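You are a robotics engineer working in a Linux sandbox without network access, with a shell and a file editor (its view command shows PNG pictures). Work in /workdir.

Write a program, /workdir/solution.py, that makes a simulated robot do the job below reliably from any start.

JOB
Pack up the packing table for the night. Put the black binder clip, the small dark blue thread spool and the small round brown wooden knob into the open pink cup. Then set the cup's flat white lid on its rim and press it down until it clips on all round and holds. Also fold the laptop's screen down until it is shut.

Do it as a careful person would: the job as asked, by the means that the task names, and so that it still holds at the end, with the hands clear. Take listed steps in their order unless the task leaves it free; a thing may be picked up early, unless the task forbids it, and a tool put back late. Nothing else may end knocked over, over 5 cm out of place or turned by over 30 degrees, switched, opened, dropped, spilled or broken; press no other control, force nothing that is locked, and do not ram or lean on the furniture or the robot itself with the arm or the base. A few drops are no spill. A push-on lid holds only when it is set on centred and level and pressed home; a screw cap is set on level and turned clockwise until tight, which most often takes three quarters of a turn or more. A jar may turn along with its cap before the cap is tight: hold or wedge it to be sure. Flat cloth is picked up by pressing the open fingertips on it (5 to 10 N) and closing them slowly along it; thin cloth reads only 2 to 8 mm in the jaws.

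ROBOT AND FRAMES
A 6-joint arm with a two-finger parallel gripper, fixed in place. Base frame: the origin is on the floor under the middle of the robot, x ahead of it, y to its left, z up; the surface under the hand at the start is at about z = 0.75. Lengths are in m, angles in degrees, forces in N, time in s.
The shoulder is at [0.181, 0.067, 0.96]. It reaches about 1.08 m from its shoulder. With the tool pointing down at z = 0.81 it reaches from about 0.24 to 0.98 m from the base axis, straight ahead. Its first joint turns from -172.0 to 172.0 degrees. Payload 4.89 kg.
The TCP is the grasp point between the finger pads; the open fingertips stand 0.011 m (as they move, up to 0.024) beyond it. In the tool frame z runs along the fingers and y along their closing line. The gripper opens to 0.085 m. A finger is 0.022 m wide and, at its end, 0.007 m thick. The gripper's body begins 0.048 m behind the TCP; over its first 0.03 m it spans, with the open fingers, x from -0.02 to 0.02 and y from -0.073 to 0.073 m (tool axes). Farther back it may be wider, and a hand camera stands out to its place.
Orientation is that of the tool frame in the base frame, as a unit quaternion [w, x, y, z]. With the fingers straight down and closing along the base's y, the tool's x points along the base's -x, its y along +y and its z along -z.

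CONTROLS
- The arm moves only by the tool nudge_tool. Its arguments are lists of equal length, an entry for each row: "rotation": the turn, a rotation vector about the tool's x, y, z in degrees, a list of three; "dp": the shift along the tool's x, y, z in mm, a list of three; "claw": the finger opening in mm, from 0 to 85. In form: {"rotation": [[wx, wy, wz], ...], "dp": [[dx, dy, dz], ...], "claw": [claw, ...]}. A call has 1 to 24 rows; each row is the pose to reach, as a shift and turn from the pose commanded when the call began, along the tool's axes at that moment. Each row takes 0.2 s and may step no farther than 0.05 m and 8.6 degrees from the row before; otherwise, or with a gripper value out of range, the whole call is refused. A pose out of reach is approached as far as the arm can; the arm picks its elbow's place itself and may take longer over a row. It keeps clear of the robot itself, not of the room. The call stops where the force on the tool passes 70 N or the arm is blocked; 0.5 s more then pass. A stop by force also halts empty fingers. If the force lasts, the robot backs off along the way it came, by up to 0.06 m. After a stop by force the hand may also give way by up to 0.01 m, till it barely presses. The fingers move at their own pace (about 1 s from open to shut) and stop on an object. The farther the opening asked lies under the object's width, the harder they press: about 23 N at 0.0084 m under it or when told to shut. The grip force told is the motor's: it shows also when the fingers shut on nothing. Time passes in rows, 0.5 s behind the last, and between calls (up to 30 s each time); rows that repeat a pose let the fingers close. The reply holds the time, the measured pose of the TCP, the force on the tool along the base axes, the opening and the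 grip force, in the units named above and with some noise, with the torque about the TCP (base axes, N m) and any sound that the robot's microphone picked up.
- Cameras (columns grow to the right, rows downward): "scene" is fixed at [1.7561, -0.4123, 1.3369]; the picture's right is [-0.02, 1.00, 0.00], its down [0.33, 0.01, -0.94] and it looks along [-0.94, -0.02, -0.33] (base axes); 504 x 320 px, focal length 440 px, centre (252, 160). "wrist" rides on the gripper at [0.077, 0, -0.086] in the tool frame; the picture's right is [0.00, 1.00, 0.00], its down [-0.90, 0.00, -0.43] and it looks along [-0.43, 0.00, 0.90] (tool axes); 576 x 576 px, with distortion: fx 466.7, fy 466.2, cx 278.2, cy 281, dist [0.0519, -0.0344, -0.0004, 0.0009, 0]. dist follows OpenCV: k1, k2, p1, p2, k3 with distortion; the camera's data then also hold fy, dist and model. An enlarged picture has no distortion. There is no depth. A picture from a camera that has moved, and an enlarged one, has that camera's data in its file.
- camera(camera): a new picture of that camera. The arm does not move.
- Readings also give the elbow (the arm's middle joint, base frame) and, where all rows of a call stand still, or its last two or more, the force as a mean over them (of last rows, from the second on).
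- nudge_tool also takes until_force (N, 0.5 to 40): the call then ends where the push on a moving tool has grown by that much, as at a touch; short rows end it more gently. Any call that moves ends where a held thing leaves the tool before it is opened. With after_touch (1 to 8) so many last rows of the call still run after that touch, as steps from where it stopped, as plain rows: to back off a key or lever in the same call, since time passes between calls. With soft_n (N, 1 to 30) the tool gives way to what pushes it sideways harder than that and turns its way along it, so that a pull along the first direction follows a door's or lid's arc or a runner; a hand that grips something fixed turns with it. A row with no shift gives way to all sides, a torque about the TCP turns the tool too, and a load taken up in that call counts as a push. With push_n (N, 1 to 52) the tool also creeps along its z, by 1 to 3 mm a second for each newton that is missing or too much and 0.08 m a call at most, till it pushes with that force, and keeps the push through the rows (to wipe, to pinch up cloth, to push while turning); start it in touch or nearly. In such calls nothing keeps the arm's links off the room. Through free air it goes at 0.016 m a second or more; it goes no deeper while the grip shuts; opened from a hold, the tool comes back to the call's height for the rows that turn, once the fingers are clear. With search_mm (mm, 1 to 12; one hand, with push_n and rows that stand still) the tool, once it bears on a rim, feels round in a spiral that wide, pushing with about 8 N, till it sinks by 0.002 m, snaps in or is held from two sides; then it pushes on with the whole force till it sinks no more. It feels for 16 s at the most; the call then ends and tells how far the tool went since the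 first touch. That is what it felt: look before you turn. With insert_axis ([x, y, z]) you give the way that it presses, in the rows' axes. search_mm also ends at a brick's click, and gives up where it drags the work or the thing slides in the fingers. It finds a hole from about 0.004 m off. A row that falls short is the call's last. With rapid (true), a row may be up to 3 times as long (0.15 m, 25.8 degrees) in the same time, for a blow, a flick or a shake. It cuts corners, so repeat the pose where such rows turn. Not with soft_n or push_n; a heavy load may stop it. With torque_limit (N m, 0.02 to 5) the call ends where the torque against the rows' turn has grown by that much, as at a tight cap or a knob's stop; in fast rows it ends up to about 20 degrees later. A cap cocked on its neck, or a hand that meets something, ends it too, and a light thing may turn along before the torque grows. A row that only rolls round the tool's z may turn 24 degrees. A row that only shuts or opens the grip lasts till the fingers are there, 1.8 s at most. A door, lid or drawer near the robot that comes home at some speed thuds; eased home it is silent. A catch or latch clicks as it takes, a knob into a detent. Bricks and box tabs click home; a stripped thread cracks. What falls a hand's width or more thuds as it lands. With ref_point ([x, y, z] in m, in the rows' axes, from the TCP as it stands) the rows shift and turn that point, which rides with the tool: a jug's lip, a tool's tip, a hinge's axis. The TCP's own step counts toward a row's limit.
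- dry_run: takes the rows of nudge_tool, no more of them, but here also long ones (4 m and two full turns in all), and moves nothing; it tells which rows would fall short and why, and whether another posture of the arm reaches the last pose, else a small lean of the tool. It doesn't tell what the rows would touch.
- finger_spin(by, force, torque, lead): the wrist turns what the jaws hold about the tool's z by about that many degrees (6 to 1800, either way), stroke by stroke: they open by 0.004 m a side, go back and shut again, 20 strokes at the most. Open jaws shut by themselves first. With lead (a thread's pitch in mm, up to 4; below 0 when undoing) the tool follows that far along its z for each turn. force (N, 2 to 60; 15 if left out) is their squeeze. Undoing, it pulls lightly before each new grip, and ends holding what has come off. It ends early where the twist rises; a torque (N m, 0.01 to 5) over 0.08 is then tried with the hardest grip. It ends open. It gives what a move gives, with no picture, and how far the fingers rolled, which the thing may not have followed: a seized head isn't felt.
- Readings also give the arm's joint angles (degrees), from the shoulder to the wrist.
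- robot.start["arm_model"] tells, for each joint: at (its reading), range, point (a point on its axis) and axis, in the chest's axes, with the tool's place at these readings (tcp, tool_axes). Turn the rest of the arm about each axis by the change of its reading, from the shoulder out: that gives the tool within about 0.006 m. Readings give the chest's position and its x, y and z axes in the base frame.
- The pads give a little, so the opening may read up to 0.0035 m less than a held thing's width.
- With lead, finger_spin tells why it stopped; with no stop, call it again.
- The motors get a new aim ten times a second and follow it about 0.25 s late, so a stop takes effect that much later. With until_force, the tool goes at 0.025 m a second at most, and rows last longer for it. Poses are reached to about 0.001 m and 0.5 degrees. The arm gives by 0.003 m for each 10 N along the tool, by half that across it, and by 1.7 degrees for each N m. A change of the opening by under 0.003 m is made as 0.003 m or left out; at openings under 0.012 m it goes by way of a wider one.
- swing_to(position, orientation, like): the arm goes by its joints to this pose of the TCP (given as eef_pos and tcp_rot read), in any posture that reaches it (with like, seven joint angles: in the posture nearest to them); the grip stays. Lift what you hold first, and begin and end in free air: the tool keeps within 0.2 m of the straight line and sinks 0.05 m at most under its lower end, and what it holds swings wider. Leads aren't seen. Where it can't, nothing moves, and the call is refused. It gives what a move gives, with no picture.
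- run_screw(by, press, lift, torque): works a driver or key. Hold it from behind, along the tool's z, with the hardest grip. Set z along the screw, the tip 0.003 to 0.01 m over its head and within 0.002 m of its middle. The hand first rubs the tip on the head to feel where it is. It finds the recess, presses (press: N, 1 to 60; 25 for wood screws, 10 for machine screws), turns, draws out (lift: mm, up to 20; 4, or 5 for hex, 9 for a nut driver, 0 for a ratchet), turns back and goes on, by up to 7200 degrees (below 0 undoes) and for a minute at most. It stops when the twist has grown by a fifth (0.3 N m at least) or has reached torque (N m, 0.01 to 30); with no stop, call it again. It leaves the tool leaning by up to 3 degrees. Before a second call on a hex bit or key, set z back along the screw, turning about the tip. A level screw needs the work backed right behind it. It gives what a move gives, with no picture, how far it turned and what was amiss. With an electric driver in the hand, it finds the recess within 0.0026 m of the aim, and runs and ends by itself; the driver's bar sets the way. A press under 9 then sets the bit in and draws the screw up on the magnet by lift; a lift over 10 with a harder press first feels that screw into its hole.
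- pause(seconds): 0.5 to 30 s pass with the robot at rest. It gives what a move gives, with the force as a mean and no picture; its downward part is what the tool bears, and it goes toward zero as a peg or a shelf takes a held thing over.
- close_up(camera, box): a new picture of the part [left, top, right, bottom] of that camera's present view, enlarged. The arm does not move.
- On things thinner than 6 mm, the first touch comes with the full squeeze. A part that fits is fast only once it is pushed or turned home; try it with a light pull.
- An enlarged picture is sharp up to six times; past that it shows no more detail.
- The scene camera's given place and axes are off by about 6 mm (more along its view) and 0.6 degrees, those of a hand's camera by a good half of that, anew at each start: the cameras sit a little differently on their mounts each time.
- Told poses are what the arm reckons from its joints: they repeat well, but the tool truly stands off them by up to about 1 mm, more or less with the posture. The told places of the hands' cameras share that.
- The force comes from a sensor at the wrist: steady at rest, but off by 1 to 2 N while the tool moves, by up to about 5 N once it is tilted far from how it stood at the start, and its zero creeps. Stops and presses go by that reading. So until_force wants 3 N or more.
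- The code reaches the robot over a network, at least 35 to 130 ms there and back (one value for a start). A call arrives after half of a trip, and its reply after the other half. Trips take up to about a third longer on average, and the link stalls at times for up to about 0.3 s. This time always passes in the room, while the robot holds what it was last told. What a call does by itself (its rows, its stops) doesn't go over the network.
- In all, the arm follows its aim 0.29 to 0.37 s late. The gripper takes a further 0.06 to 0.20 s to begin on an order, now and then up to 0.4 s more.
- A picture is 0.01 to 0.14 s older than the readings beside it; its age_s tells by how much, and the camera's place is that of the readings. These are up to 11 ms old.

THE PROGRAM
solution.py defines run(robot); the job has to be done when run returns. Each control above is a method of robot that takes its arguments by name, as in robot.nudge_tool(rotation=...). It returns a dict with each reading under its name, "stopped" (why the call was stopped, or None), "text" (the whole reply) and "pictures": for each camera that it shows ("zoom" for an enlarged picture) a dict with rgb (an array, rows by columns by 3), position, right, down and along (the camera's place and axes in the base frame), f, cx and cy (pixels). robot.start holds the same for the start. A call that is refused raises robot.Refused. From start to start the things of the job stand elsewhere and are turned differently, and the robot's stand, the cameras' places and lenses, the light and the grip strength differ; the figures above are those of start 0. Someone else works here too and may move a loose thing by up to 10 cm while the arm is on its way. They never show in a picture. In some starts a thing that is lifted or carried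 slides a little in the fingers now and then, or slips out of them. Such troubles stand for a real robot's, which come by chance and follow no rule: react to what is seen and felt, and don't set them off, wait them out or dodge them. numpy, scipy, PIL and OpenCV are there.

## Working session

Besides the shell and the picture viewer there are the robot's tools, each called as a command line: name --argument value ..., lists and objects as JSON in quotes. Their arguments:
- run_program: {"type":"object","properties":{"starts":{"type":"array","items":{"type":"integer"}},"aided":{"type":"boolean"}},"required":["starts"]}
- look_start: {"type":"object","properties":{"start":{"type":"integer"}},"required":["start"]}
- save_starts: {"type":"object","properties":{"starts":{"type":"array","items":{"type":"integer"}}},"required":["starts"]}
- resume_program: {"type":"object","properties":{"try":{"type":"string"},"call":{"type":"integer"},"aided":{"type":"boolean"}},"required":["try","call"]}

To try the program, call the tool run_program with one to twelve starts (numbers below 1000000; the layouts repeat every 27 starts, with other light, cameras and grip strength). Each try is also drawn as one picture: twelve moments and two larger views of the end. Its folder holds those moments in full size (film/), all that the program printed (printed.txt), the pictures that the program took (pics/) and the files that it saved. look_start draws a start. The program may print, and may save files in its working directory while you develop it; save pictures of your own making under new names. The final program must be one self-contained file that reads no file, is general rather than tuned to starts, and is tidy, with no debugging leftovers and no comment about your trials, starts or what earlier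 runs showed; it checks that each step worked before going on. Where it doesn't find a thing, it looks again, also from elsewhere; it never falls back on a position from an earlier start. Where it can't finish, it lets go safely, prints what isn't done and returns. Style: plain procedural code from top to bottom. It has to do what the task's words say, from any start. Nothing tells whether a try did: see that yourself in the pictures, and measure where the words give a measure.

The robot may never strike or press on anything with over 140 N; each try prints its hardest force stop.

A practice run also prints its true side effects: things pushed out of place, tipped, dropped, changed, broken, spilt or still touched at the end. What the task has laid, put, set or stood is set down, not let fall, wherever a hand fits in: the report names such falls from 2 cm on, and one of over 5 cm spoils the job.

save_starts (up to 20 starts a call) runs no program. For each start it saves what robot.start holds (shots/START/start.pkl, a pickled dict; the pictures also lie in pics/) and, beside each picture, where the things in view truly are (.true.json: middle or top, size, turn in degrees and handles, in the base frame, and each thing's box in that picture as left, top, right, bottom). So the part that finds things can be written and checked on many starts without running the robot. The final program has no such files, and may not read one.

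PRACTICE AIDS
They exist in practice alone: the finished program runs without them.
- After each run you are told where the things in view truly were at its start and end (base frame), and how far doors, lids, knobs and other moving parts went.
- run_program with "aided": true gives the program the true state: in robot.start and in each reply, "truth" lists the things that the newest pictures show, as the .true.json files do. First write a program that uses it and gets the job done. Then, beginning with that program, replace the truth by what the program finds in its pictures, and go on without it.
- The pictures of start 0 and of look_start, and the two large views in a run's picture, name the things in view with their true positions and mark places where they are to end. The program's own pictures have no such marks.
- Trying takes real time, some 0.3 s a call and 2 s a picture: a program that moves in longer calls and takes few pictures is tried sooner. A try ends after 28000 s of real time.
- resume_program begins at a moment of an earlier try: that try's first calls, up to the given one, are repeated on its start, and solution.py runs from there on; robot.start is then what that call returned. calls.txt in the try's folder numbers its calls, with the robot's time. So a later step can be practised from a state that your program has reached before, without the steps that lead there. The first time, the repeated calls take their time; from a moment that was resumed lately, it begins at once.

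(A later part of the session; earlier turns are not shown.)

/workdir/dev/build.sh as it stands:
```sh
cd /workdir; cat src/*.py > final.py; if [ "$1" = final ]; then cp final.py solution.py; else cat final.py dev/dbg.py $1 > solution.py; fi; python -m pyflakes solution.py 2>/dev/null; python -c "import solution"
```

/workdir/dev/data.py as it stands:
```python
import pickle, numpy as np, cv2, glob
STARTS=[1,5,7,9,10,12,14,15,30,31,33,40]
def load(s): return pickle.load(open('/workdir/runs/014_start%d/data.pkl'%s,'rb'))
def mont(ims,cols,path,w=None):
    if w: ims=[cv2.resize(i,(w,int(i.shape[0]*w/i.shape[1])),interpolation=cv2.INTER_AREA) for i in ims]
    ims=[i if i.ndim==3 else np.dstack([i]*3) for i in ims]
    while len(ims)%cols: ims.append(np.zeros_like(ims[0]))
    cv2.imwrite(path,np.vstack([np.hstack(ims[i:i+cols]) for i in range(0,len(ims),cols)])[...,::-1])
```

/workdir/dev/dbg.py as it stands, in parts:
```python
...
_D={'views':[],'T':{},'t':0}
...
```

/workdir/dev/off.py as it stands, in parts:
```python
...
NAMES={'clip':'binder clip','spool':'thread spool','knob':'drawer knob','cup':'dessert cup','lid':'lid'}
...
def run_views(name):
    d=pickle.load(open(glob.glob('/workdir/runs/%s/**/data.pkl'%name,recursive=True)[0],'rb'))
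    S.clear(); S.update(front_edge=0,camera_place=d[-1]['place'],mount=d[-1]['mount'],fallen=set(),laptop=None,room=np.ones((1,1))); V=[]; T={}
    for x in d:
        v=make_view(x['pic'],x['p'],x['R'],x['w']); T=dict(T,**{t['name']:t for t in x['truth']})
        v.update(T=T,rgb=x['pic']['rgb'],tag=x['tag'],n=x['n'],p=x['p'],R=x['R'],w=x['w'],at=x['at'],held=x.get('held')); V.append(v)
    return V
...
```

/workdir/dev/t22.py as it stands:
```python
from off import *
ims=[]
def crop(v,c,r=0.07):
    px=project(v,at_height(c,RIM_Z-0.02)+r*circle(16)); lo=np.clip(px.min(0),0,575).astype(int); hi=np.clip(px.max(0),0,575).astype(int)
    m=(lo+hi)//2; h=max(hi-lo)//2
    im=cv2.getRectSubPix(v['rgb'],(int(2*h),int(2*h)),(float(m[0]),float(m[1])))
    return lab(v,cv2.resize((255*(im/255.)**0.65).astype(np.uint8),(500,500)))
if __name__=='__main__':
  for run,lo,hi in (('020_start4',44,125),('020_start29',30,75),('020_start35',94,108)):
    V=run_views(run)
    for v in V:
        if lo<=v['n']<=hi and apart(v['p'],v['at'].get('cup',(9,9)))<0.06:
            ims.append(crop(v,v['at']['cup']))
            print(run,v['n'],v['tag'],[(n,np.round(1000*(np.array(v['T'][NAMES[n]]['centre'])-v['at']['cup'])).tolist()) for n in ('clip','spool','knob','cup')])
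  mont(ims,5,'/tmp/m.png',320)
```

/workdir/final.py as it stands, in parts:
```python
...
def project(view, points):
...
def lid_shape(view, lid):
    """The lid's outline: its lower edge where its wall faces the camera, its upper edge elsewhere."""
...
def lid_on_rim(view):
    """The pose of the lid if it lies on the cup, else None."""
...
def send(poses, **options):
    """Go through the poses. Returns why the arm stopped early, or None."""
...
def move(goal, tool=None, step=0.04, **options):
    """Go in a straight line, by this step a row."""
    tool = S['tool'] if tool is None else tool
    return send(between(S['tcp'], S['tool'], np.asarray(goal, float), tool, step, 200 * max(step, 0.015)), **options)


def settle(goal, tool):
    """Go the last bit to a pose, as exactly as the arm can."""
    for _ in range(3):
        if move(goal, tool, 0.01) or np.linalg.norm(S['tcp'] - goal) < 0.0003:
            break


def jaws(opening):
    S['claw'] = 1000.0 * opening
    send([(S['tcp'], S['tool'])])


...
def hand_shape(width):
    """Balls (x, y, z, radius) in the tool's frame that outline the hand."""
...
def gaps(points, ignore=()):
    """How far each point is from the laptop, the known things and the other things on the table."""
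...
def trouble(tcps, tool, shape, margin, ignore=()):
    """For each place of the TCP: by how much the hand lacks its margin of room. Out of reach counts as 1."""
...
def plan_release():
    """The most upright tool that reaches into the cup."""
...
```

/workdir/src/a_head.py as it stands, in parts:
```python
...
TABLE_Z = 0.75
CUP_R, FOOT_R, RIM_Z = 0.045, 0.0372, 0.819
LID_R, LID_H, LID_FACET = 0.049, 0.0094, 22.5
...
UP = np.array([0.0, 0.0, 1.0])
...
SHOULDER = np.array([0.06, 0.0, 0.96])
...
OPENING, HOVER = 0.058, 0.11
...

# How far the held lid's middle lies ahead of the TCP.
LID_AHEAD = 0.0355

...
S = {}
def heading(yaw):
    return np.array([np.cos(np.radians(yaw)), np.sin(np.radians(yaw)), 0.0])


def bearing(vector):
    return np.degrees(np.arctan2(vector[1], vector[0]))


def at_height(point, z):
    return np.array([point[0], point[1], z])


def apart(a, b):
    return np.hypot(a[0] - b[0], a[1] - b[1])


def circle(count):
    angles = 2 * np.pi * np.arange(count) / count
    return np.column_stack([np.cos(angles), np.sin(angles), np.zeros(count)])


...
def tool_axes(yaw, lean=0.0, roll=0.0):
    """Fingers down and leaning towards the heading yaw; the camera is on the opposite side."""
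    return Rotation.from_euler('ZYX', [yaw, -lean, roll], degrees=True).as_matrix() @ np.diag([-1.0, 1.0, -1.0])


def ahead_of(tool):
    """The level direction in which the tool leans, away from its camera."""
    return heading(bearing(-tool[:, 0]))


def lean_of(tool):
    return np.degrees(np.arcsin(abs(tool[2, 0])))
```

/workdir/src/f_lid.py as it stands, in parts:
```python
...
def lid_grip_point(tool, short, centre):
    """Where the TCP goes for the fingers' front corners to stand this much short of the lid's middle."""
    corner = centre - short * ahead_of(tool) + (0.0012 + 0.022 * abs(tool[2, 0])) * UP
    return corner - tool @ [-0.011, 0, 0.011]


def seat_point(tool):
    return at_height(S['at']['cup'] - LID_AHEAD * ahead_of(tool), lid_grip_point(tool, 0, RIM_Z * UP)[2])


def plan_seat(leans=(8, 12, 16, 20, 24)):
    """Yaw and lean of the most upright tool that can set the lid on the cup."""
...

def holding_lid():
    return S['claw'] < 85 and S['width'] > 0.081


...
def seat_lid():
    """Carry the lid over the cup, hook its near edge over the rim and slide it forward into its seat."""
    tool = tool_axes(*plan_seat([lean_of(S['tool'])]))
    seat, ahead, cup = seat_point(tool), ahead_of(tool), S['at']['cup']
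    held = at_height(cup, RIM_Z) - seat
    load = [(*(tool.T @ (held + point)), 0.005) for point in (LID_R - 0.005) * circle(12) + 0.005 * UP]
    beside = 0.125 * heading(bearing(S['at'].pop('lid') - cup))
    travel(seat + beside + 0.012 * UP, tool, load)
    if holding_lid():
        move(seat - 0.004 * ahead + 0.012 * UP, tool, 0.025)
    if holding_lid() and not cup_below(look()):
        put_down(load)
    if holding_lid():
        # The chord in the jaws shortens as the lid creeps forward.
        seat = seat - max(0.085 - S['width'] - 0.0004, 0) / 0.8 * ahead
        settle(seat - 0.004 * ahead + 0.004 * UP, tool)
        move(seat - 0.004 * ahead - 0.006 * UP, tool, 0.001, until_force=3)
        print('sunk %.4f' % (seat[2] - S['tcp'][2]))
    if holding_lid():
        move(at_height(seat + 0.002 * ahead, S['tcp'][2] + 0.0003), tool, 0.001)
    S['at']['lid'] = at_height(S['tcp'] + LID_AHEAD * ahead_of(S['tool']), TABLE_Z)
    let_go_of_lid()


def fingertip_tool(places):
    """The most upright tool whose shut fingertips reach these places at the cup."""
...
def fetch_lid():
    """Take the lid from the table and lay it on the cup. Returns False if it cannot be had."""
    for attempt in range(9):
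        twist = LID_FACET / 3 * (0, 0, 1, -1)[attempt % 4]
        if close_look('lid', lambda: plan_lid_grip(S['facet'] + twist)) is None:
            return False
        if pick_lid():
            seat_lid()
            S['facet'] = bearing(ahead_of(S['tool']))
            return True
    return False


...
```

```bash
cd /workdir && python - <<'E'
p='/workdir/src/f_lid.py'; s=open(p).read()
s=s.replace("corner = centre - short * ahead_of(tool) + (0.0012 + 0.022 * abs(tool[2, 0])) * UP","corner = centre - short * ahead_of(tool) + LID_PINCH * UP")
open(p,'w').write(s)
p='/workdir/src/a_head.py'; s=open(p).read()
s=s.replace('''# How far the held lid's middle lies ahead of the TCP.
LID_AHEAD = 0.0355''','''# How far the held lid's middle lies ahead of the TCP, and how high on its skirt the fingers' corners bite.
LID_AHEAD, LID_PINCH = 0.0355, 0.0064''')
open(p,'w').write(s)
E
cat > dev/x_lid.py <<'E'
def _lid():
    r=S['robot']._r.camera(camera='wrist'); L=[t for t in r['truth'] if t['name']=='lid']
    return L[0] if L else None
_note=note
def note(r):
    S['ff']=r['finger_force']; return _note(r)
def _trial(lean,twist,dz,yaw0=-56):
    L=_lid(); c=at_height(L['centre'],TABLE_Z)
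    if apart(c,_D['home'])>0.03: dz,twist,lean=0,0,8
    yaw=yaw0+((L['yaw']+11.25-yaw0+11.25)%22.5-11.25)+twist
    tool=tool_axes(yaw,lean); c=c+dz*UP
    start=lid_grip_point(tool,0.03,c)
    S['claw']=85.0
    move(start+0.01*UP,tool,0.03); settle(start,tool)
    move(lid_grip_point(tool,0.019,c),tool,0.002)
    jaws(0.077); w=S['width']; ff=S['ff']; ok=got=ff>10 and w>0.0835
    if ok:
        q=lid_grip_point(tool,0.024,_D['home']+dz*UP); p=S['tcp']
        send([(p+0.01*UP,tool),(p+0.02*UP,tool),(p+0.04*UP,tool),(q+0.06*UP,tool)]+[(q+0.06*UP+0.02*k*heading(100),tool) for k in (1,2,3,3,3,3,3,2,1,0)]+[(q+z*UP,tool) for z in (0.04,0.02,0.01,0.003)]); ok=S['ff']>10
    w2=S['width']
    jaws(0.085); move(S['tcp']-0.02*ahead_of(tool)+0.05*UP,None,0.02)
    _D['views'].append(dict(ok=ok,got=got,lean=lean,tw=twist,dz=dz,w=w,w2=w2,ff=ff))
def _run(robot):
    S.clear()
    S.update(robot=robot, claw=85.0, mount=np.zeros(8), at={}, fallen=set(), laptop=None, room=np.ones((1, 1)), handles_ahead=1)
    note(robot.start)
    move(np.array([0.38,-0.66,1.1]),tool_axes(-56,8))
    _D['home']=at_height(_lid()['centre'],TABLE_Z)
    rng=np.random.default_rng(0)
    opts=list(product((6,12),(-5,0,5,11),(-0.0012,0,0.0007,0.0014)))
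    for k in rng.permutation(len(opts)): _trial(*opts[k])
    for a in (6,12): print(a,[(dz,''.join('%d'%(d['ok']*1+d['got']*1) for tw in (-5,0,5,11) for d in _D['views'] if (d['lean'],d['dz'],d['tw'])==(a,dz,tw))) for dz in (-0.0012,0,0.0007,0.0014)])
E
sh dev/build.sh dev/x_lid.py; cat > dev/t27.py <<'E'
from off import *
S.update(room=np.ones((1,1)),laptop=None,at={})
for c in ((0.557,-0.838),(0.585,-0.84),(0.585,-0.89),(0.62,-0.86),(0.65,-0.85),(0.396,-0.89),(0.45,-0.95)):
    S['at']={'cup':at_height(c,TABLE_Z)}
    t=plan_release(); print(c,np.round(plan_seat(range(8,40,2))),round(lean_of(t)),round(lean_of(fingertip_tool(at_height(c,RIM_Z+0.01)[None]))))
E
cd dev; python t27.py
```

```text
(0.557, -0.838) [-59.  10.] 22 20
(0.585, -0.84) [-58.  14.] 26 24
(0.585, -0.89) [-59.  24.] 38 32
(0.62, -0.86) [-57.  22.] 36 32
(0.65, -0.85) [-55.  24.] 38 32
(0.396, -0.89) [-69.   8.] 18 12
(0.45, -0.95) [-68.  22.] 36 32
```

run_program --starts '[1,31]' --aided true

```text
start 1: the program ran to its end; ended at 396 s after 296 calls; force stops 0; side effects: none; picture: runs/023_start1/film.png
truly, at the start (base frame, m): binder clip middle [0.504, -0.077, 0.758], turned -174.0 degrees; dessert cup middle [0.532, -0.802, 0.785], turned 97.0 degrees; thread spool middle [0.476, -0.469, 0.765], turned -106.0 degrees; drawer knob middle [0.324, -0.892, 0.762], turned 29.0 degrees; laptop lid middle [0.557, -0.487, 0.853], turned to 128.0 degrees (shut 0.0, open 135.0)
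truly, at the end (base frame, m): binder clip middle [0.504, -0.077, 0.758], turned -174.0 degrees; dessert cup middle [0.532, -0.802, 0.785], turned 97.0 degrees; thread spool middle [0.476, -0.469, 0.765], turned -106.0 degrees; drawer knob middle [0.324, -0.892, 0.762], turned 29.0 degrees; laptop lid middle [0.557, -0.487, 0.853], turned to 128.0 degrees (shut 0.0, open 135.0); lid middle [0.434, -0.744, 0.755], turned 156.0 degrees; crumpled tissue middle [0.672, -0.785, 0.77], turned -160.0 degrees; bag of keys middle [0.4, -1.051, 0.79], turned 180.0 degrees; bits tray middle [0.4, -1.05, 0.775], turned -180.0 degrees; snack wrapper middle [0.69, -0.902, 0.775], turned -180.0 degrees; paper tray middle [0.63, -1.04, 0.787], turned -180.0 degrees; laptop middle [0.73, -0.45, 0.757], turned 102.0 degrees; order pad middle [0.612, -1.085, 0.831], turned -180.0 degrees; order pad middle [0.642, -1.072, 0.806], turned -180.0 degrees
truly, parts that move: laptop lid turns from 0 (shut) to 135 (open) degrees: 128 at the start, 128 to 128 on the way, 128 at the end
  ! 72 None stopped in row 3: the held thing left th  [0.3984, -0.7061, 0.7905] w 0.0772
  ! 137 None stopped in row 1: the held thing left th  [0.3991, -0.7053, 0.7664] w 0.0772
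  ! 170 None stopped in row 1: the held thing left th  [0.4075, -0.7125, 0.7728] w 0.0784
6 [(-0.0012, '200'), (0, '200'), (0.0007, '0200'), (0.0014, '0000')]
12 [(-0.0012, '2200'), (0, '000'), (0.0007, '020'), (0.0014, '0100')]
t 395.7 cpu 1 calls 263 pics 32

start 31: the program crashed; ended at 302 s after 252 calls; force stops 0; side effects: snack cup/cap is still touched; picture: runs/023_start31/film.png
truly, at the start (base frame, m): binder clip middle [0.484, -0.171, 0.758], turned 46.0 degrees; dessert cup middle [0.557, -0.838, 0.785], turned 92.0 degrees; thread spool middle [0.367, -0.462, 0.765], turned -61.0 degrees; drawer knob middle [0.538, -0.715, 0.762], turned -150.0 degrees; laptop lid middle [0.557, -0.487, 0.853], turned to 128.0 degrees (shut 0.0, open 135.0)
truly, at the end (base frame, m): binder clip middle [0.484, -0.171, 0.758], turned 46.0 degrees; dessert cup middle [0.557, -0.838, 0.785], turned 92.0 degrees; thread spool middle [0.367, -0.462, 0.765], turned -61.0 degrees; drawer knob middle [0.538, -0.715, 0.762], turned -150.0 degrees; laptop lid middle [0.557, -0.487, 0.853], turned to 128.0 degrees (shut 0.0, open 135.0); lid middle [0.458, -0.779, 0.755], turned 119.0 degrees; crumpled tissue middle [0.672, -0.785, 0.77], turned -160.0 degrees; snack wrapper middle [0.69, -0.902, 0.775], turned -180.0 degrees; laptop middle [0.73, -0.45, 0.757], turned 102.0 degrees; paper cup middle [0.86, -0.78, 0.798], turned -180.0 degrees
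truly, parts that move: laptop lid turns from 0 (shut) to 135 (open) degrees: 128 at the start, 128 to 128 on the way, 128 at the end
  ! 66 None stopped in row 1: the held thing left th  [0.4141, -0.7234, 0.7703] w 0.0776
  ! 149 None stopped in row 8: the held thing left th  [0.3897, -0.6391, 0.8223] w 0.0772
  ! 216 None stopped in row 1: the held thing left th  [0.4021, -0.7046, 0.7663] w 0.0772
t 301.8 cpu 1 calls 222 pics 27
Traceback (most recent call last):
  File "solution.py", line 1330, in run
    try: _run(_Spy(robot))
         ~~~~^^^^^^^^^^^^^
  File "solution.py", line 1363, in _run
    for k in rng.permutation(len(opts)): _trial(*opts[k])
                                         ~~~~~~^^^^^^^^^^
  File "solution.py", line 1351, in _trial
    send([(p+0.01*UP,tool),(p+0.02*UP,tool),(p+0.04*UP,tool),(q+0.06*UP,tool)]+[(q+0.06*UP+0.02*k*heading(100),tool) for k in (1,2,3,3,3,3,3,2,1,0)]+[(q+z*UP,tool) for z in (0.04,0.02,0.01,0.003)]); ok=S['ff']>10
    ~~~~^^^^^^^^^^^^^^^^^^^^^^^^^^^^^^^^^^^^^^^^^^^^^^^^^^^^^^^^^^^^^^^^^^^^^^^^^^^^^^^^^^^^^^^^^^^^^^^^^^^^^^^^^^^^^^^^^^^^^^^^^^^^^^^^^^^^^^^^^^^^^^^^^^^^^^^^^^^^^^^^^^^^^^^^^^^^^^^^^^^^^^^^^^^^^
  File "solution.py", line 557, in send
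    stopped = note(S['robot'].nudge_tool(
                   ~~~~~~~~~~~~~~~~~~~~~^
  File "solution.py", line 1297, in g
    r=f(**kw); s.n+=1; _D['t']=r.get('time',_D['t'])
Refused: row 4 steps farther than a row can; nothing moved
```

```bash
cd /workdir && python - <<'E'
import pickle
for r in ('023_start1','023_start31'):
    D=pickle.load(open('runs/%s/data.pkl'%r,'rb'))
    print(r)
    for d in sorted(D,key=lambda d:(abs(d['tw']),d['dz'],d['lean'])):
        if abs(d['tw'])<11: print(int(d['got'])+int(d['ok']),*['%s'%(d[k]) for k in list(d)[2:]],end=' | ')
    print([int(d['got']) for d in D if d['tw']==11])
E
```

```text
023_start1
2 6 0 -0.0012 0.0852 0.0852 30.5 | 2 12 0 -0.0012 0.0852 0.0852 30.6 | 2 6 0 0 0.0852 0.0852 30.4 | 2 8 0 0 0.0852 0.0852 30.1 | 2 8 0 0 0.0852 0.0852 30.9 | 2 8 0 0 0.0848 0.0848 30.2 | 2 8 0 0 0.0852 0.0852 29.7 | 2 6 0 0.0007 0.0852 0.0852 31.0 | 0 6 0 0.0014 0.0784 0.0784 0.1 | 1 12 0 0.0014 0.0852 0.0772 21.5 | 0 6 5 -0.0012 0.0776 0.0776 0.4 | 2 12 -5 -0.0012 0.0848 0.0848 30.8 | 0 12 5 -0.0012 0.078 0.078 2.7 | 0 6 5 0 0.0772 0.0772 0.0 | 0 12 5 0 0.0776 0.0776 1.2 | 0 12 -5 0 0.078 0.078 1.7 | 0 6 -5 0.0007 0.0772 0.0772 0.1 | 0 6 5 0.0007 0.0772 0.0772 0.1 | 0 12 -5 0.0007 0.0776 0.0776 0.1 | 2 12 5 0.0007 0.0852 0.0852 29.8 | 0 6 5 0.0014 0.0772 0.0772 0.0 | 0 6 -5 0.0014 0.0772 0.0772 0.1 | 0 12 -5 0.0014 0.0772 0.0772 0.1 | 0 12 5 0.0014 0.0768 0.0768 0.1 | [0, 0, 0, 0, 0, 0, 0, 0]
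023_start31
2 6 0 -0.0012 0.0848 0.0848 28.2 | 1 12 0 -0.0012 0.0848 0.0772 29.2 | 2 6 0 0 0.0852 0.0852 29.0 | 2 8 0 0 0.0852 0.0852 26.4 | 2 8 0 0 0.0852 0.0824 28.9 | 2 8 0 0 0.0848 0.0848 24.7 | 2 8 0 0 0.0852 0.0852 29.7 | 2 12 0 0 0.0852 0.0852 26.0 | 0 6 0 0.0014 0.0772 0.0772 3.6 | 0 12 0 0.0014 0.0776 0.0776 0.2 | 0 6 -5 -0.0012 0.0772 0.0772 0.1 | 0 12 -5 -0.0012 0.0776 0.0776 0.5 | 0 6 5 0 0.0772 0.0772 0.0 | 0 12 5 0 0.0748 0.0748 1.2 | 0 12 -5 0 0.0776 0.0776 1.0 | 0 6 -5 0.0007 0.0772 0.0772 0.0 | 0 6 5 0.0007 0.0772 0.0772 0.0 | 0 12 -5 0.0007 0.0756 0.0756 4.4 | 0 12 5 0.0007 0.0772 0.0772 0.0 | 0 6 5 0.0014 0.0752 0.0752 4.5 | 0 6 -5 0.0014 0.0772 0.0772 3.1 | 0 12 -5 0.0014 0.0764 0.0764 5.7 | 0 12 5 0.0014 0.0772 0.0772 0.0 | [0, 0, 0, 0]
```

```bash
cd /workdir && python - <<'E'
p='/workdir/src/a_head.py'; s=open(p).read()
s=s.replace('''# How far the held lid's middle lies ahead of the TCP, and how high on its skirt the fingers' corners bite.
LID_AHEAD, LID_PINCH = 0.0355, 0.0064''','''# The hand on the lid: its lean, how high on the skirt its corners bite, how far ahead the lid's middle lies.
LID_LEAN, LID_PINCH, LID_AHEAD = 8, 0.006, 0.0355''')
open(p,'w').write(s)
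p='/workdir/src/f_lid.py'; s=open(p).read()
a=s.index('def seat_point'); b=s.index('def holding_lid')
s=s[:a]+'''def held_lid(points):
    """Points of the held lid, given from the middle of its lower edge, in the tool's frame."""
    tool = tool_axes(0, LID_LEAN)
    return (points + np.array([LID_AHEAD, 0, -lid_grip_point(tool, 0, np.zeros(3))[2]])) @ tool


def seat_point(tool):
    """Where the TCP goes for the held lid's near edge to lie level with the rim and just outside it."""
    return at_height(S['at']['cup'], RIM_Z) - LID_R * ahead_of(tool) - tool @ held_lid([-LID_R, 0, 0])


def plan_seat():
    """The most upright tool that can set the lid on the cup, near edge first."""
    outward = bearing(S['at']['cup'] - SHOULDER)

    def cost(option):
        tool = tool_axes(*option)
        way = seat_point(tool) + np.outer([0, 0.03], UP)
        return (1000 * trouble(way, tool, hand_shape(0.085), 0.02, ['cup', 'lid']).sum()
                + option[1] + 0.05 * abs(option[0] - outward))

    return tool_axes(*min(product(outward + np.arange(-60, 61, 10), LID_LEAN + np.arange(4, 25, 2)), key=cost))


def above_seat():
    tool = plan_seat()
    return seat_point(tool) + 0.06 * UP, tool


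def plan_lid_grip(facet):
    """The pose above the lid from which the fingers can take it by its edge, with room for it to slide."""
    seat_yaw = bearing(ahead_of(plan_seat()))

    def cost(yaw):
        tool = tool_axes(yaw, LID_LEAN)
        way = [lid_grip_point(tool, short, S['at']['lid']) + rise * UP
               for short, rise in ((0.019, 0), (0.032, 0), (0.032, 0.05), (0.032, HOVER))]
        slid = S['at']['lid'] + 0.025 * heading(yaw)
        return (1000 * trouble(way, tool, hand_shape(0.085), 0.018, ['lid']).sum()
                + 500 * max(0.005 - gaps(slid + LID_R * circle(16), ['lid']).min(), 0)
                + 500 * max(S['front_edge'] + LID_R - slid[0], 0) + 0.05 * abs(yaw - seat_yaw))

    tool = tool_axes(min(np.arange(-157.5, 60, LID_FACET) + facet % LID_FACET, key=cost), LID_LEAN)
    return lid_grip_point(tool, 0.03, S['at']['lid']) + HOVER * UP, tool


'''+s[b:]
s=s.replace('''    tool = tool_axes(*plan_seat([lean_of(S['tool'])]))
    seat, ahead, cup = seat_point(tool), ahead_of(tool), S['at']['cup']
    held = at_height(cup, RIM_Z) - seat
    load = [(*(tool.T @ (held + point)), 0.005) for point in (LID_R - 0.005) * circle(12) + 0.005 * UP]
''','''    tool = plan_seat()
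    seat, ahead, cup = seat_point(tool), ahead_of(tool), S['at']['cup']
    load = [(*point, 0.005) for point in held_lid((LID_R - 0.005) * circle(12) + 0.005 * UP)]
''')
s=s.replace('''    for attempt in range(9):
        twist = LID_FACET / 3 * (0, 0, 1, -1)[attempt % 4]
''','''    for attempt in range(15):
        # The skirt has flats, and only a pinch across two of them holds.
        twist = LID_FACET / 4 * (0, 0, 1, -1, 2)[attempt % 5]
''')
open(p,'w').write(s)
E
sh dev/build.sh
```

```text
(no output)
```

run_program --starts '[12,4,35,29,33,36]' --aided true

```text
start 12: the program ran to its end; ended at 384 s after 222 calls; force stops 0; side effects: none; picture: runs/024_start12/film.png
truly, at the start (base frame, m): binder clip middle [0.411, -0.094, 0.758], turned 87.0 degrees; dessert cup middle [0.396, -0.89, 0.785], turned -148.0 degrees; thread spool middle [0.533, -0.146, 0.765], turned -115.0 degrees; drawer knob middle [0.276, -0.951, 0.762], turned -123.0 degrees; laptop lid middle [0.507, -0.487, 0.853], turned to 128.0 degrees (shut 0.0, open 135.0); snap press lever middle [0.751, 0.07, 1.1], turned to -0.0 degrees (shut 0.0, open 55.0); swing tag middle [0.6, -0.19, 0.75], turned -85.0 degrees; tag punch lever middle [0.829, -0.12, 0.886], turned to -0.0 degrees (shut 0.0, open 48.0); swing tag middle [0.6, -0.128, 0.75], turned -91.0 degrees; swing tag middle [0.6, -0.066, 0.75], turned -92.0 degrees; snap press ram middle [0.78, 0.07, 0.888], slid to -0.0 (shut 0.0, open 0.06); snap stud middle [0.613, 0.043, 0.755], turned 180.0 degrees; snap stud middle [0.647, 0.043, 0.755], turned 180.0 degrees
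truly, at the end (base frame, m): dessert cup middle [0.397, -0.892, 0.785], turned -147.0 degrees; laptop lid middle [0.675, -0.451, 0.768], turned to -0.0 degrees (shut 0.0, open 135.0); laptop middle [0.673, -0.451, 0.757], turned 103.0 degrees; tag punch lever middle [0.829, -0.12, 0.886], turned to -0.0 degrees (shut 0.0, open 48.0); swing tag middle [0.6, -0.19, 0.75], turned -85.0 degrees; tag punch middle [0.835, -0.12, 0.779], turned -90.0 degrees; swing tag middle [0.6, -0.128, 0.75], turned -91.0 degrees; paper cup middle [0.81, -0.78, 0.798], turned 180.0 degrees; swing tag middle [0.6, -0.066, 0.75], turned -92.0 degrees; crumpled tissue middle [0.622, -0.785, 0.77], turned -160.0 degrees
truly, parts that move: laptop lid turns from 0 (shut) to 135 (open) degrees: 128 at the start, -0 to 128 on the way, -0 at the end; snap press lever turns from 0 (shut) to 55 (open) degrees: -0 at the start, -0 to -0 on the way, -0 at the end; tag punch lever turns from 0 (shut) to 48 (open) degrees: -0 at the start, -0 to -0 on the way, -0 at the end; snap press ram slides from 0 (shut) to 60 (open) mm: -0 at the start, -0 to -0 on the way, -0 at the end; badge press lever turns from 0 (shut) to 55 (open) degrees: -0 at the start, -0 to -0 on the way, -0 at the end; badge die tray slides from 0 (shut) to 80 (open) mm: 0 at the start, 0 to 0 on the way, 0 at the end
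found clip:16 spool:1 knob:1 cup:1 lid:1 True
  31 pick clip True [-4, 20, 0] w 0.032
  ! 32 carry_to_cup stopped in row 22: the held thing left t  [0.355, -0.5064, 0.8143] w 0.0
  39 search clip True [-110, 0, 0] w 0.0852
  46 pick clip True [-32, 20, 0] w 0.032
  54 release_in_cup clip True [-69, 18, 0] w 0.0408
  66 pick spool True [-15, 0, 0] w 0.0264
  74 release_in_cup spool True [-69, 18, 0] w 0.0336
  86 pick knob False [-75, 20, 0] w 0.058
  96 pick knob True [-30, 10, 0] w 0.0272
  ! 101 release_in_cup stopped in row 12: the force on the tool  [0.3908, -0.876, 0.8286] w 0.0272
  ! 105 release_in_cup stopped in row 10: the force on the tool  [0.3979, -0.8955, 0.8315] w 0.0272
  ! 109 release_in_cup stopped in row 11: the force on the tool  [0.3934, -0.8838, 0.8293] w 0.0272
  ! 113 release_in_cup stopped in row 13: the force on the tool  [0.3909, -0.8769, 0.8279] w 0.0272
  116 release_in_cup knob True [-69, 18, 0] w 0.0352
lid None
  134 pick_lid True [-79, 8, 0] w 0.0852
sunk 0.0040
lid [ 0.2  2.3 68.8 -2.8 -0.6]
  155 nudge_lid None [-69, 4, 0] w 0.0
lid [ 0.2  2.2 68.8 -2.7 -0.6]
  164 nudge_lid None [-69, 4, 1] w 0.0
lid [ 0.1  2.4 69.2 -2.7 -0.6]
  173 nudge_lid None [-69, 4, 0] w 0.0
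lid [ 0.3  0.7 67.1  0.3 -0.1]
  182 nudge_lid None [-70, 8, 0] w 0.0
lid [ 0.5  0.8 66.9  0.2 -0.1]
  ! 193 press_lid  ['heard: snap'] [0.3995, -0.8967, 0.8482] w 0.0
pressed -0.0062 13
  194 press_lid True [-69, 12, 0] w 0.0
lid [-0.2  0.2 65.9  0.3 -0. ]
  215 swing_screen True [-78, 0, -11] w 0.0448
The table is packed up.
t 384.0 cpu 19 calls 222 pics 32

start 4: the program ran to its end; ended at 263 s after 155 calls; force stops 0; side effects: none; picture: runs/024_start4/film.png
truly, at the start (base frame, m): binder clip middle [0.484, -0.171, 0.758], turned 46.0 degrees; dessert cup middle [0.557, -0.838, 0.785], turned 92.0 degrees; thread spool middle [0.367, -0.462, 0.765], turned -61.0 degrees; drawer knob middle [0.538, -0.715, 0.762], turned -150.0 degrees; laptop lid middle [0.557, -0.487, 0.853], turned to 128.0 degrees (shut 0.0, open 135.0)
truly, at the end (base frame, m): dessert cup middle [0.559, -0.84, 0.785], turned 93.0 degrees; laptop lid middle [0.721, -0.449, 0.768], turned to -0.0 degrees (shut 0.0, open 135.0); laptop middle [0.719, -0.449, 0.757], turned 103.0 degrees; tag punch lever middle [0.879, -0.12, 0.886], turned to -0.0 degrees (shut 0.0, open 48.0); swing tag middle [0.65, -0.19, 0.75], turned -85.0 degrees; tag punch middle [0.885, -0.12, 0.779], turned -90.0 degrees; swing tag middle [0.65, -0.128, 0.75], turned -91.0 degrees; paper cup middle [0.86, -0.78, 0.798], turned 180.0 degrees; swing tag middle [0.65, -0.066, 0.75], turned -92.0 degrees; crumpled tissue middle [0.672, -0.785, 0.77], turned -160.0 degrees
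truly, parts that move: laptop lid turns from 0 (shut) to 135 (open) degrees: 128 at the start, -0 to 128 on the way, -0 at the end; snap press lever turns from 0 (shut) to 55 (open) degrees: -0 at the start, -0 to -0 on the way, -0 at the end; tag punch lever turns from 0 (shut) to 48 (open) degrees: -0 at the start, -0 to -0 on the way, -0 at the end; snap press ram slides from 0 (shut) to 60 (open) mm: -0 at the start, -0 to -0 on the way, -0 at the end
found clip:16 spool:1 knob:1 cup:1 lid:1 True
  32 pick clip False [-44, 20, 0] w 0.058
  42 pick clip True [-40, 20, 0] w 0.032
  50 release_in_cup clip True [-44, 24, 0] w 0.0405
  61 pick spool True [-60, 0, 0] w 0.0269
  68 release_in_cup spool True [-44, 24, 0] w 0.0347
  79 pick knob True [45, 10, 0] w 0.0269
  ! 84 release_in_cup stopped in row 14: the force on the tool  [0.5488, -0.8297, 0.8109] w 0.0269
  87 release_in_cup knob True [-44, 24, 0] w 0.0352
lid None
  104 pick_lid True [-56, 8, 0] w 0.0851
sunk 0.0030
lid [ 1.3 -0.7 64.6 -0.2  0.2]
  ! 126 press_lid  ['heard: snap'] [0.5612, -0.8413, 0.8485] w 0.0
pressed -0.0064 11
  127 press_lid True [-59, 20, 0] w 0.0
lid [-0.  -0.2 63.2 -0.3  0.1]
  148 swing_screen True [-79, 0, -10] w 0.0449
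The table is packed up.
t 263.3 cpu 15 calls 155 pics 25

start 35: the program ran to its end; ended at 368 s after 207 calls; force stops 0; side effects: none; picture: runs/024_start35/film.png
truly, at the start (base frame, m): binder clip middle [0.427, 0.085, 0.758], turned -22.0 degrees; dessert cup middle [0.495, -0.801, 0.785], turned -74.0 degrees; thread spool middle [0.543, -0.216, 0.765], turned 167.0 degrees; drawer knob middle [0.511, -0.682, 0.762], turned 99.0 degrees; laptop lid middle [0.557, -0.437, 0.853], turned to 128.0 degrees (shut 0.0, open 135.0); lid middle [0.42, -0.68, 0.755], turned 180.0 degrees
truly, at the end (base frame, m): dessert cup middle [0.496, -0.802, 0.785], turned -74.0 degrees; laptop lid middle [0.734, -0.398, 0.768], turned to -0.0 degrees (shut 0.0, open 135.0); laptop middle [0.732, -0.399, 0.757], turned 102.0 degrees; tag punch lever middle [0.879, -0.07, 0.886], turned to -0.0 degrees (shut 0.0, open 48.0); swing tag middle [0.65, -0.14, 0.75], turned -85.0 degrees; tag punch middle [0.885, -0.07, 0.779], turned -90.0 degrees; swing tag middle [0.65, -0.078, 0.75], turned -91.0 degrees; paper cup middle [0.86, -0.73, 0.798], turned -180.0 degrees; swing tag middle [0.65, -0.016, 0.75], turned -92.0 degrees; crumpled tissue middle [0.672, -0.735, 0.77], turned -160.0 degrees
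truly, parts that move: laptop lid turns from 0 (shut) to 135 (open) degrees: 128 at the start, -0 to 128 on the way, -0 at the end; snap press lever turns from 0 (shut) to 55 (open) degrees: -0 at the start, -0 to -0 on the way, -0 at the end; snap press ram slides from 0 (shut) to 60 (open) mm: -0 at the start, -0 to -0 on the way, -0 at the end; badge die tray slides from 0 (shut) to 80 (open) mm: 0 at the start, 0 to 0 on the way, 0 at the end; tag punch lever turns from 0 (shut) to 48 (open) degrees: -0 at the start, -0 to -0 on the way, -0 at the end
found clip:14 spool:1 knob:0 cup:1 lid:1 True
  31 pick clip True [68, 10, 0] w 0.032
  ! 32 carry_to_cup stopped in row 7: the held thing left th  [0.4293, -0.0437, 0.8186] w 0.0
  72 search clip True [-46, 0, 0] w 0.0851
  80 pick clip True [60, 10, 0] w 0.032
  ! 81 carry_to_cup stopped in row 24: the held thing left t  [0.3979, -0.4409, 0.8136] w 0.0
  85 search clip True [-52, 0, 0] w 0.0851
  92 pick clip True [-4, 10, 0] w 0.032
  100 release_in_cup clip True [-62, 8, 0] w 0.04
  111 pick spool True [-45, 10, 0] w 0.0259
  119 release_in_cup spool True [-61, 8, 0] w 0.0333
  130 pick knob True [30, 0, 0] w 0.0269
  137 release_in_cup knob True [-61, 8, 0] w 0.0355
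lid None
  155 pick_lid True [-56, 8, 0] w 0.0851
sunk 0.0056
lid [ 1.3  0.3 65.1 -0.2 -0.2]
  ! 178 press_lid  ['heard: snap'] [0.5013, -0.8093, 0.8464] w 0.0
pressed -0.0069 13
  179 press_lid True [-61, 4, 0] w 0.0
lid [-0.3  0.1 63.9 -0.3 -0.2]
  200 swing_screen True [-78, 0, -12] w 0.0448
The table is packed up.
t 367.7 cpu 22 calls 207 pics 39

start 29: the program ran to its end; ended at 264 s after 146 calls; force stops 0; side effects: none; picture: runs/024_start29/film.png
truly, at the start (base frame, m): binder clip middle [0.416, -0.094, 0.758], turned 0.0 degrees; dessert cup middle [0.475, -0.823, 0.785], turned 38.0 degrees; thread spool middle [0.355, -0.22, 0.765], turned -24.0 degrees; drawer knob middle [0.378, -0.859, 0.762], turned 25.0 degrees; laptop lid middle [0.557, -0.437, 0.853], turned to 128.0 degrees (shut 0.0, open 135.0)
truly, at the end (base frame, m): dessert cup middle [0.477, -0.826, 0.785], turned 39.0 degrees; laptop lid middle [0.733, -0.397, 0.768], turned to -0.0 degrees (shut 0.0, open 135.0); laptop middle [0.731, -0.398, 0.757], turned 103.0 degrees; tag punch lever middle [0.879, -0.07, 0.886], turned to -0.0 degrees (shut 0.0, open 48.0); swing tag middle [0.65, -0.14, 0.75], turned -85.0 degrees; tag punch middle [0.885, -0.07, 0.779], turned -90.0 degrees; swing tag middle [0.65, -0.078, 0.75], turned -91.0 degrees; paper cup middle [0.86, -0.73, 0.798], turned -180.0 degrees; swing tag middle [0.65, -0.016, 0.75], turned -92.0 degrees; crumpled tissue middle [0.672, -0.735, 0.77], turned -160.0 degrees
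truly, parts that move: laptop lid turns from 0 (shut) to 135 (open) degrees: 128 at the start, -0 to 128 on the way, -0 at the end; snap press lever turns from 0 (shut) to 55 (open) degrees: -0 at the start, -0 to -0 on the way, -0 at the end; tag punch lever turns from 0 (shut) to 48 (open) degrees: -0 at the start, -0 to -0 on the way, -0 at the end; snap press ram slides from 0 (shut) to 60 (open) mm: -0 at the start, -0 to -0 on the way, -0 at the end
found clip:19 spool:4 knob:2 cup:2 lid:3 True
  31 pick clip True [-88, 10, 0] w 0.0321
  39 release_in_cup clip True [-63, 12, 0] w 0.04
  50 pick spool True [-30, 0, 0] w 0.0267
  58 release_in_cup spool True [-63, 12, 0] w 0.0348
  69 pick knob True [-30, 10, 0] w 0.0267
  ! 74 release_in_cup stopped in row 13: the force on the tool  [0.4681, -0.8098, 0.8237] w 0.0267
  77 release_in_cup knob True [-63, 12, 0] w 0.0343
lid None
  95 pick_lid True [-56, 8, 0] w 0.0853
sunk 0.0046
lid [ 0.4 -0.5 66.2  0.  -0.2]
  ! 117 press_lid  ['heard: snap'] [0.4802, -0.8332, 0.8471] w 0.0
pressed -0.0068 11
  118 press_lid True [-64, 8, 0] w 0.0
lid [ 0.   0.2 64.9 -0.  -0.1]
  139 swing_screen True [-78, -1, -12] w 0.0448
The table is packed up.
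t 264.2 cpu 13 calls 146 pics 23

start 33: the program ran to its end; ended at 304 s after 166 calls; force stops 0; side effects: none; picture: runs/024_start33/film.png
truly, at the start (base frame, m): binder clip middle [0.342, 0.047, 0.758], turned -93.0 degrees; dessert cup middle [0.521, -0.749, 0.785], turned 19.0 degrees; thread spool middle [0.503, -0.094, 0.765], turned -170.0 degrees; drawer knob middle [0.405, -0.74, 0.762], turned 149.0 degrees; laptop lid middle [0.557, -0.387, 0.853], turned to 128.0 degrees (shut 0.0, open 135.0); snap press lever middle [0.801, 0.17, 1.1], turned to -0.0 degrees (shut 0.0, open 55.0); swing tag middle [0.65, 0.034, 0.75], turned -92.0 degrees; snap press ram middle [0.83, 0.17, 0.888], slid to -0.0 (shut 0.0, open 0.06); swing tag middle [0.65, -0.028, 0.75], turned -91.0 degrees; snap stud middle [0.663, 0.143, 0.755], turned 180.0 degrees; swing tag middle [0.65, -0.09, 0.75], turned -85.0 degrees; tag punch lever middle [0.879, -0.02, 0.886], turned to -0.0 degrees (shut 0.0, open 48.0); snap stud middle [0.697, 0.143, 0.755], turned 180.0 degrees; snap stud middle [0.663, 0.177, 0.755], turned 180.0 degrees; stud dish middle [0.68, 0.16, 0.756], turned 180.0 degrees; snap stud middle [0.697, 0.177, 0.755], turned 180.0 degrees
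truly, at the end (base frame, m): dessert cup middle [0.523, -0.75, 0.785], turned 21.0 degrees; laptop lid middle [0.722, -0.352, 0.768], turned to -0.0 degrees (shut 0.0, open 135.0); laptop middle [0.72, -0.353, 0.757], turned 103.0 degrees; tag punch lever middle [0.879, -0.02, 0.886], turned to -0.0 degrees (shut 0.0, open 48.0); swing tag middle [0.65, -0.09, 0.75], turned -85.0 degrees; tag punch middle [0.885, -0.02, 0.779], turned -90.0 degrees; swing tag middle [0.65, -0.028, 0.75], turned -91.0 degrees; paper cup middle [0.86, -0.68, 0.798], turned -180.0 degrees; swing tag middle [0.65, 0.034, 0.75], turned -92.0 degrees; crumpled tissue middle [0.672, -0.685, 0.77], turned -160.0 degrees
truly, parts that move: laptop lid turns from 0 (shut) to 135 (open) degrees: 128 at the start, -0 to 128 on the way, -0 at the end; snap press lever turns from 0 (shut) to 55 (open) degrees: -0 at the start, -0 to -0 on the way, -0 at the end; snap press ram slides from 0 (shut) to 60 (open) mm: -0 at the start, -0 to -0 on the way, -0 at the end; tag punch lever turns from 0 (shut) to 48 (open) degrees: -0 at the start, -0 to -0 on the way, -0 at the end
found spool:3 knob:1 cup:2 lid:1 True
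  28 search clip True [-90, 0, 0] w 0.0851
  35 pick clip True [-4, 0, 0] w 0.0319
  43 release_in_cup clip True [-58, 2, 0] w 0.0401
  54 pick spool True [-15, 0, 0] w 0.0256
  62 release_in_cup spool True [-59, 2, 0] w 0.0336
  73 pick knob True [-45, 0, 0] w 0.0268
  ! 78 release_in_cup stopped in row 16: the force on the tool  [0.5126, -0.7366, 0.8049] w 0.0268
  81 release_in_cup knob True [-58, 2, 0] w 0.0355
lid None
  99 pick_lid True [-56, 8, 0] w 0.0847
sunk 0.0048
lid [-10.5  -5.6  60.5  -0.7  -3. ]
  120 nudge_lid None [-58, 0, 0] w 0.0
lid [ 6.6 -9.6 60.6 -0.5  0.4]
  ! 137 press_lid  ['heard: snap'] [0.5292, -0.7601, 0.8455] w 0.0
pressed -0.0071 25
  138 press_lid True [-58, 0, 0] w 0.0
lid [-5.2  7.9 62.5 -0.1  0.3]
  159 swing_screen True [-77, 0, -12] w 0.0448
The table is packed up.
t 304.2 cpu 14 calls 166 pics 25

start 36: the program ran to its end; ended at 261 s after 148 calls; force stops 0; side effects: none; picture: runs/024_start36/film.png
truly, at the start (base frame, m): binder clip middle [0.386, -0.005, 0.758], turned -20.0 degrees; dessert cup middle [0.544, -0.718, 0.785], turned -111.0 degrees; thread spool middle [0.485, -0.126, 0.765], turned -94.0 degrees; drawer knob middle [0.31, -0.677, 0.762], turned 135.0 degrees; laptop lid middle [0.557, -0.387, 0.853], turned to 128.0 degrees (shut 0.0, open 135.0); tape packet middle [-0.04, -0.8, 0.947], turned 172.0 degrees; vest box middle [-0.04, -0.798, 0.897], turned -179.0 degrees
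truly, at the end (base frame, m): dessert cup middle [0.546, -0.719, 0.785], turned -110.0 degrees; laptop lid middle [0.72, -0.351, 0.768], turned to -0.0 degrees (shut 0.0, open 135.0); laptop middle [0.718, -0.351, 0.757], turned 103.0 degrees; swing tag middle [0.65, -0.09, 0.75], turned -85.0 degrees; tag punch middle [0.885, -0.02, 0.779], turned -90.0 degrees; swing tag middle [0.65, -0.028, 0.75], turned -91.0 degrees; paper cup middle [0.86, -0.68, 0.798], turned -180.0 degrees; swing tag middle [0.65, 0.034, 0.75], turned -92.0 degrees; crumpled tissue middle [0.672, -0.685, 0.77], turned -160.0 degrees
truly, parts that move: laptop lid turns from 0 (shut) to 135 (open) degrees: 128 at the start, -0 to 128 on the way, -0 at the end
found clip:14 spool:1 knob:1 cup:0 lid:1 True
  31 pick clip True [72, 0, 0] w 0.0319
  39 release_in_cup clip True [-56, 0, 0] w 0.0395
  50 pick spool True [-15, 0, 0] w 0.0262
  58 release_in_cup spool True [-56, 0, 0] w 0.0338
  69 pick knob True [-75, 0, 0] w 0.0274
  ! 74 release_in_cup stopped in row 16: the force on the tool  [0.5369, -0.7067, 0.8052] w 0.0274
  77 release_in_cup knob True [-56, 0, 0] w 0.0353
lid None
  95 pick_lid True [-56, 8, 0] w 0.0847
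sunk 0.0045
lid [ 1.2 -1.  65.3  0.2  0.1]
  ! 119 press_lid  ['heard: snap'] [0.5451, -0.719, 0.846] w 0.0
pressed -0.0066 18
  120 press_lid True [-56, 0, 0] w 0.0
lid [ 0.3  0.2 64.3  0.2  0.1]
  141 swing_screen True [-79, 0, -12] w 0.0448
The table is packed up.
t 260.9 cpu 13 calls 148 pics 23
```

```bash
cd /workdir/dev && cat > t28.py <<'E'
from off import *
from t22 import crop
ims=[]
for spec in sys.argv[1:]:
    run,lo,hi=spec.split(':')
    V=run_views(run)
    for v in V:
        if int(lo)<=v['n']<=int(hi) and apart(v['p'],v['at'].get('cup',(9,9)))<0.08 and v['tag']!='seat_lid':
            S['at']=dict(v['at']); c=np.array(v['T']['dessert cup']['centre']); c[2]=0.75
            lid=lid_on_rim(v) if v['tag']=='close_cup' else None
            if lid is not None:
                v['rgb']=v['rgb'].copy()
                for p in project(v,lid_shape(v,lid)[0])[::3]: cv2.circle(v['rgb'],tuple(int(x) for x in p),1,(0,200,0),-1)
            ims.append(crop(v,c,0.075))
            print(run,v['n'],v['tag'],[(n,np.round(1000*(np.array(v['T'][NAMES[n]]['centre'])-c)).astype(int).tolist(),v['T'][NAMES[n]].get('tilt')) for n in (('lid',) if lid is not None else ('clip','spool','knob')) if NAMES[n] in v['T']],'' if lid is None else (np.round(1000*(lid[:3]-c),1),np.round(np.degrees(lid[3:]),1)))
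mont(ims,5,'/tmp/m.png',320)
E
python t28.py 024_start12:75:200 024_start33:110:145
```

```text
024_start12 78 close_look [('clip', [-3, 7, 12], 0), ('spool', [-2, 5, 29], 19), ('knob', [-120, -61, 12], 0)] 
024_start12 99 carry_to_cup [('clip', [-3, 7, 12], 0), ('spool', [-2, 5, 29], 19), ('knob', [1, 0, 111], 8)] 
024_start12 120 close_look [('clip', [-3, 6, 12], 0), ('spool', [-4, 7, 28], 15), ('knob', [-9, 23, 51], 15)] 
024_start12 123 close_cup [('clip', [-3, 6, 12], 0), ('spool', [-4, 7, 28], 15), ('knob', [-9, 23, 51], 15)] 
024_start12 149 close_cup [('lid', [-1, 1, 72], 3)] (array([ 0.1,  2. , 68.8]), array([-2.8, -0.6]))
024_start12 158 close_cup [('lid', [-1, 1, 72], 3)] (array([ 0.1,  1.8, 68.8]), array([-2.7, -0.6]))
024_start12 167 close_cup [('lid', [-1, 1, 72], 3)] (array([ 0. ,  2.1, 69.2]), array([-2.7, -0.6]))
024_start12 176 close_cup [('lid', [0, 0, 69], 0)] (array([ 0.3,  0.4, 67.1]), array([ 0.3, -0.1]))
024_start12 185 close_cup [('lid', [0, 0, 69], 0)] (array([ 0.5,  0.5, 66.9]), array([ 0.2, -0.1]))
024_start12 197 close_cup [('lid', [0, 0, 68], 0)] (array([ 0.3,  0.6, 65.9]), array([ 0.3, -0. ]))
024_start33 114 close_cup [('lid', [-20, 6, 72], 9)] (array([-13.2,  -2.5,  60.5]), array([-0.7, -3. ]))
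024_start33 123 close_cup [('lid', [-3, 3, 72], 6)] (array([ 3.9, -6.5, 60.6]), array([-0.5,  0.4]))
024_start33 141 close_cup [('lid', [0, 0, 68], 0)] (array([-0.3,  0.4, 62.5]), array([-0.1,  0.3]))
```

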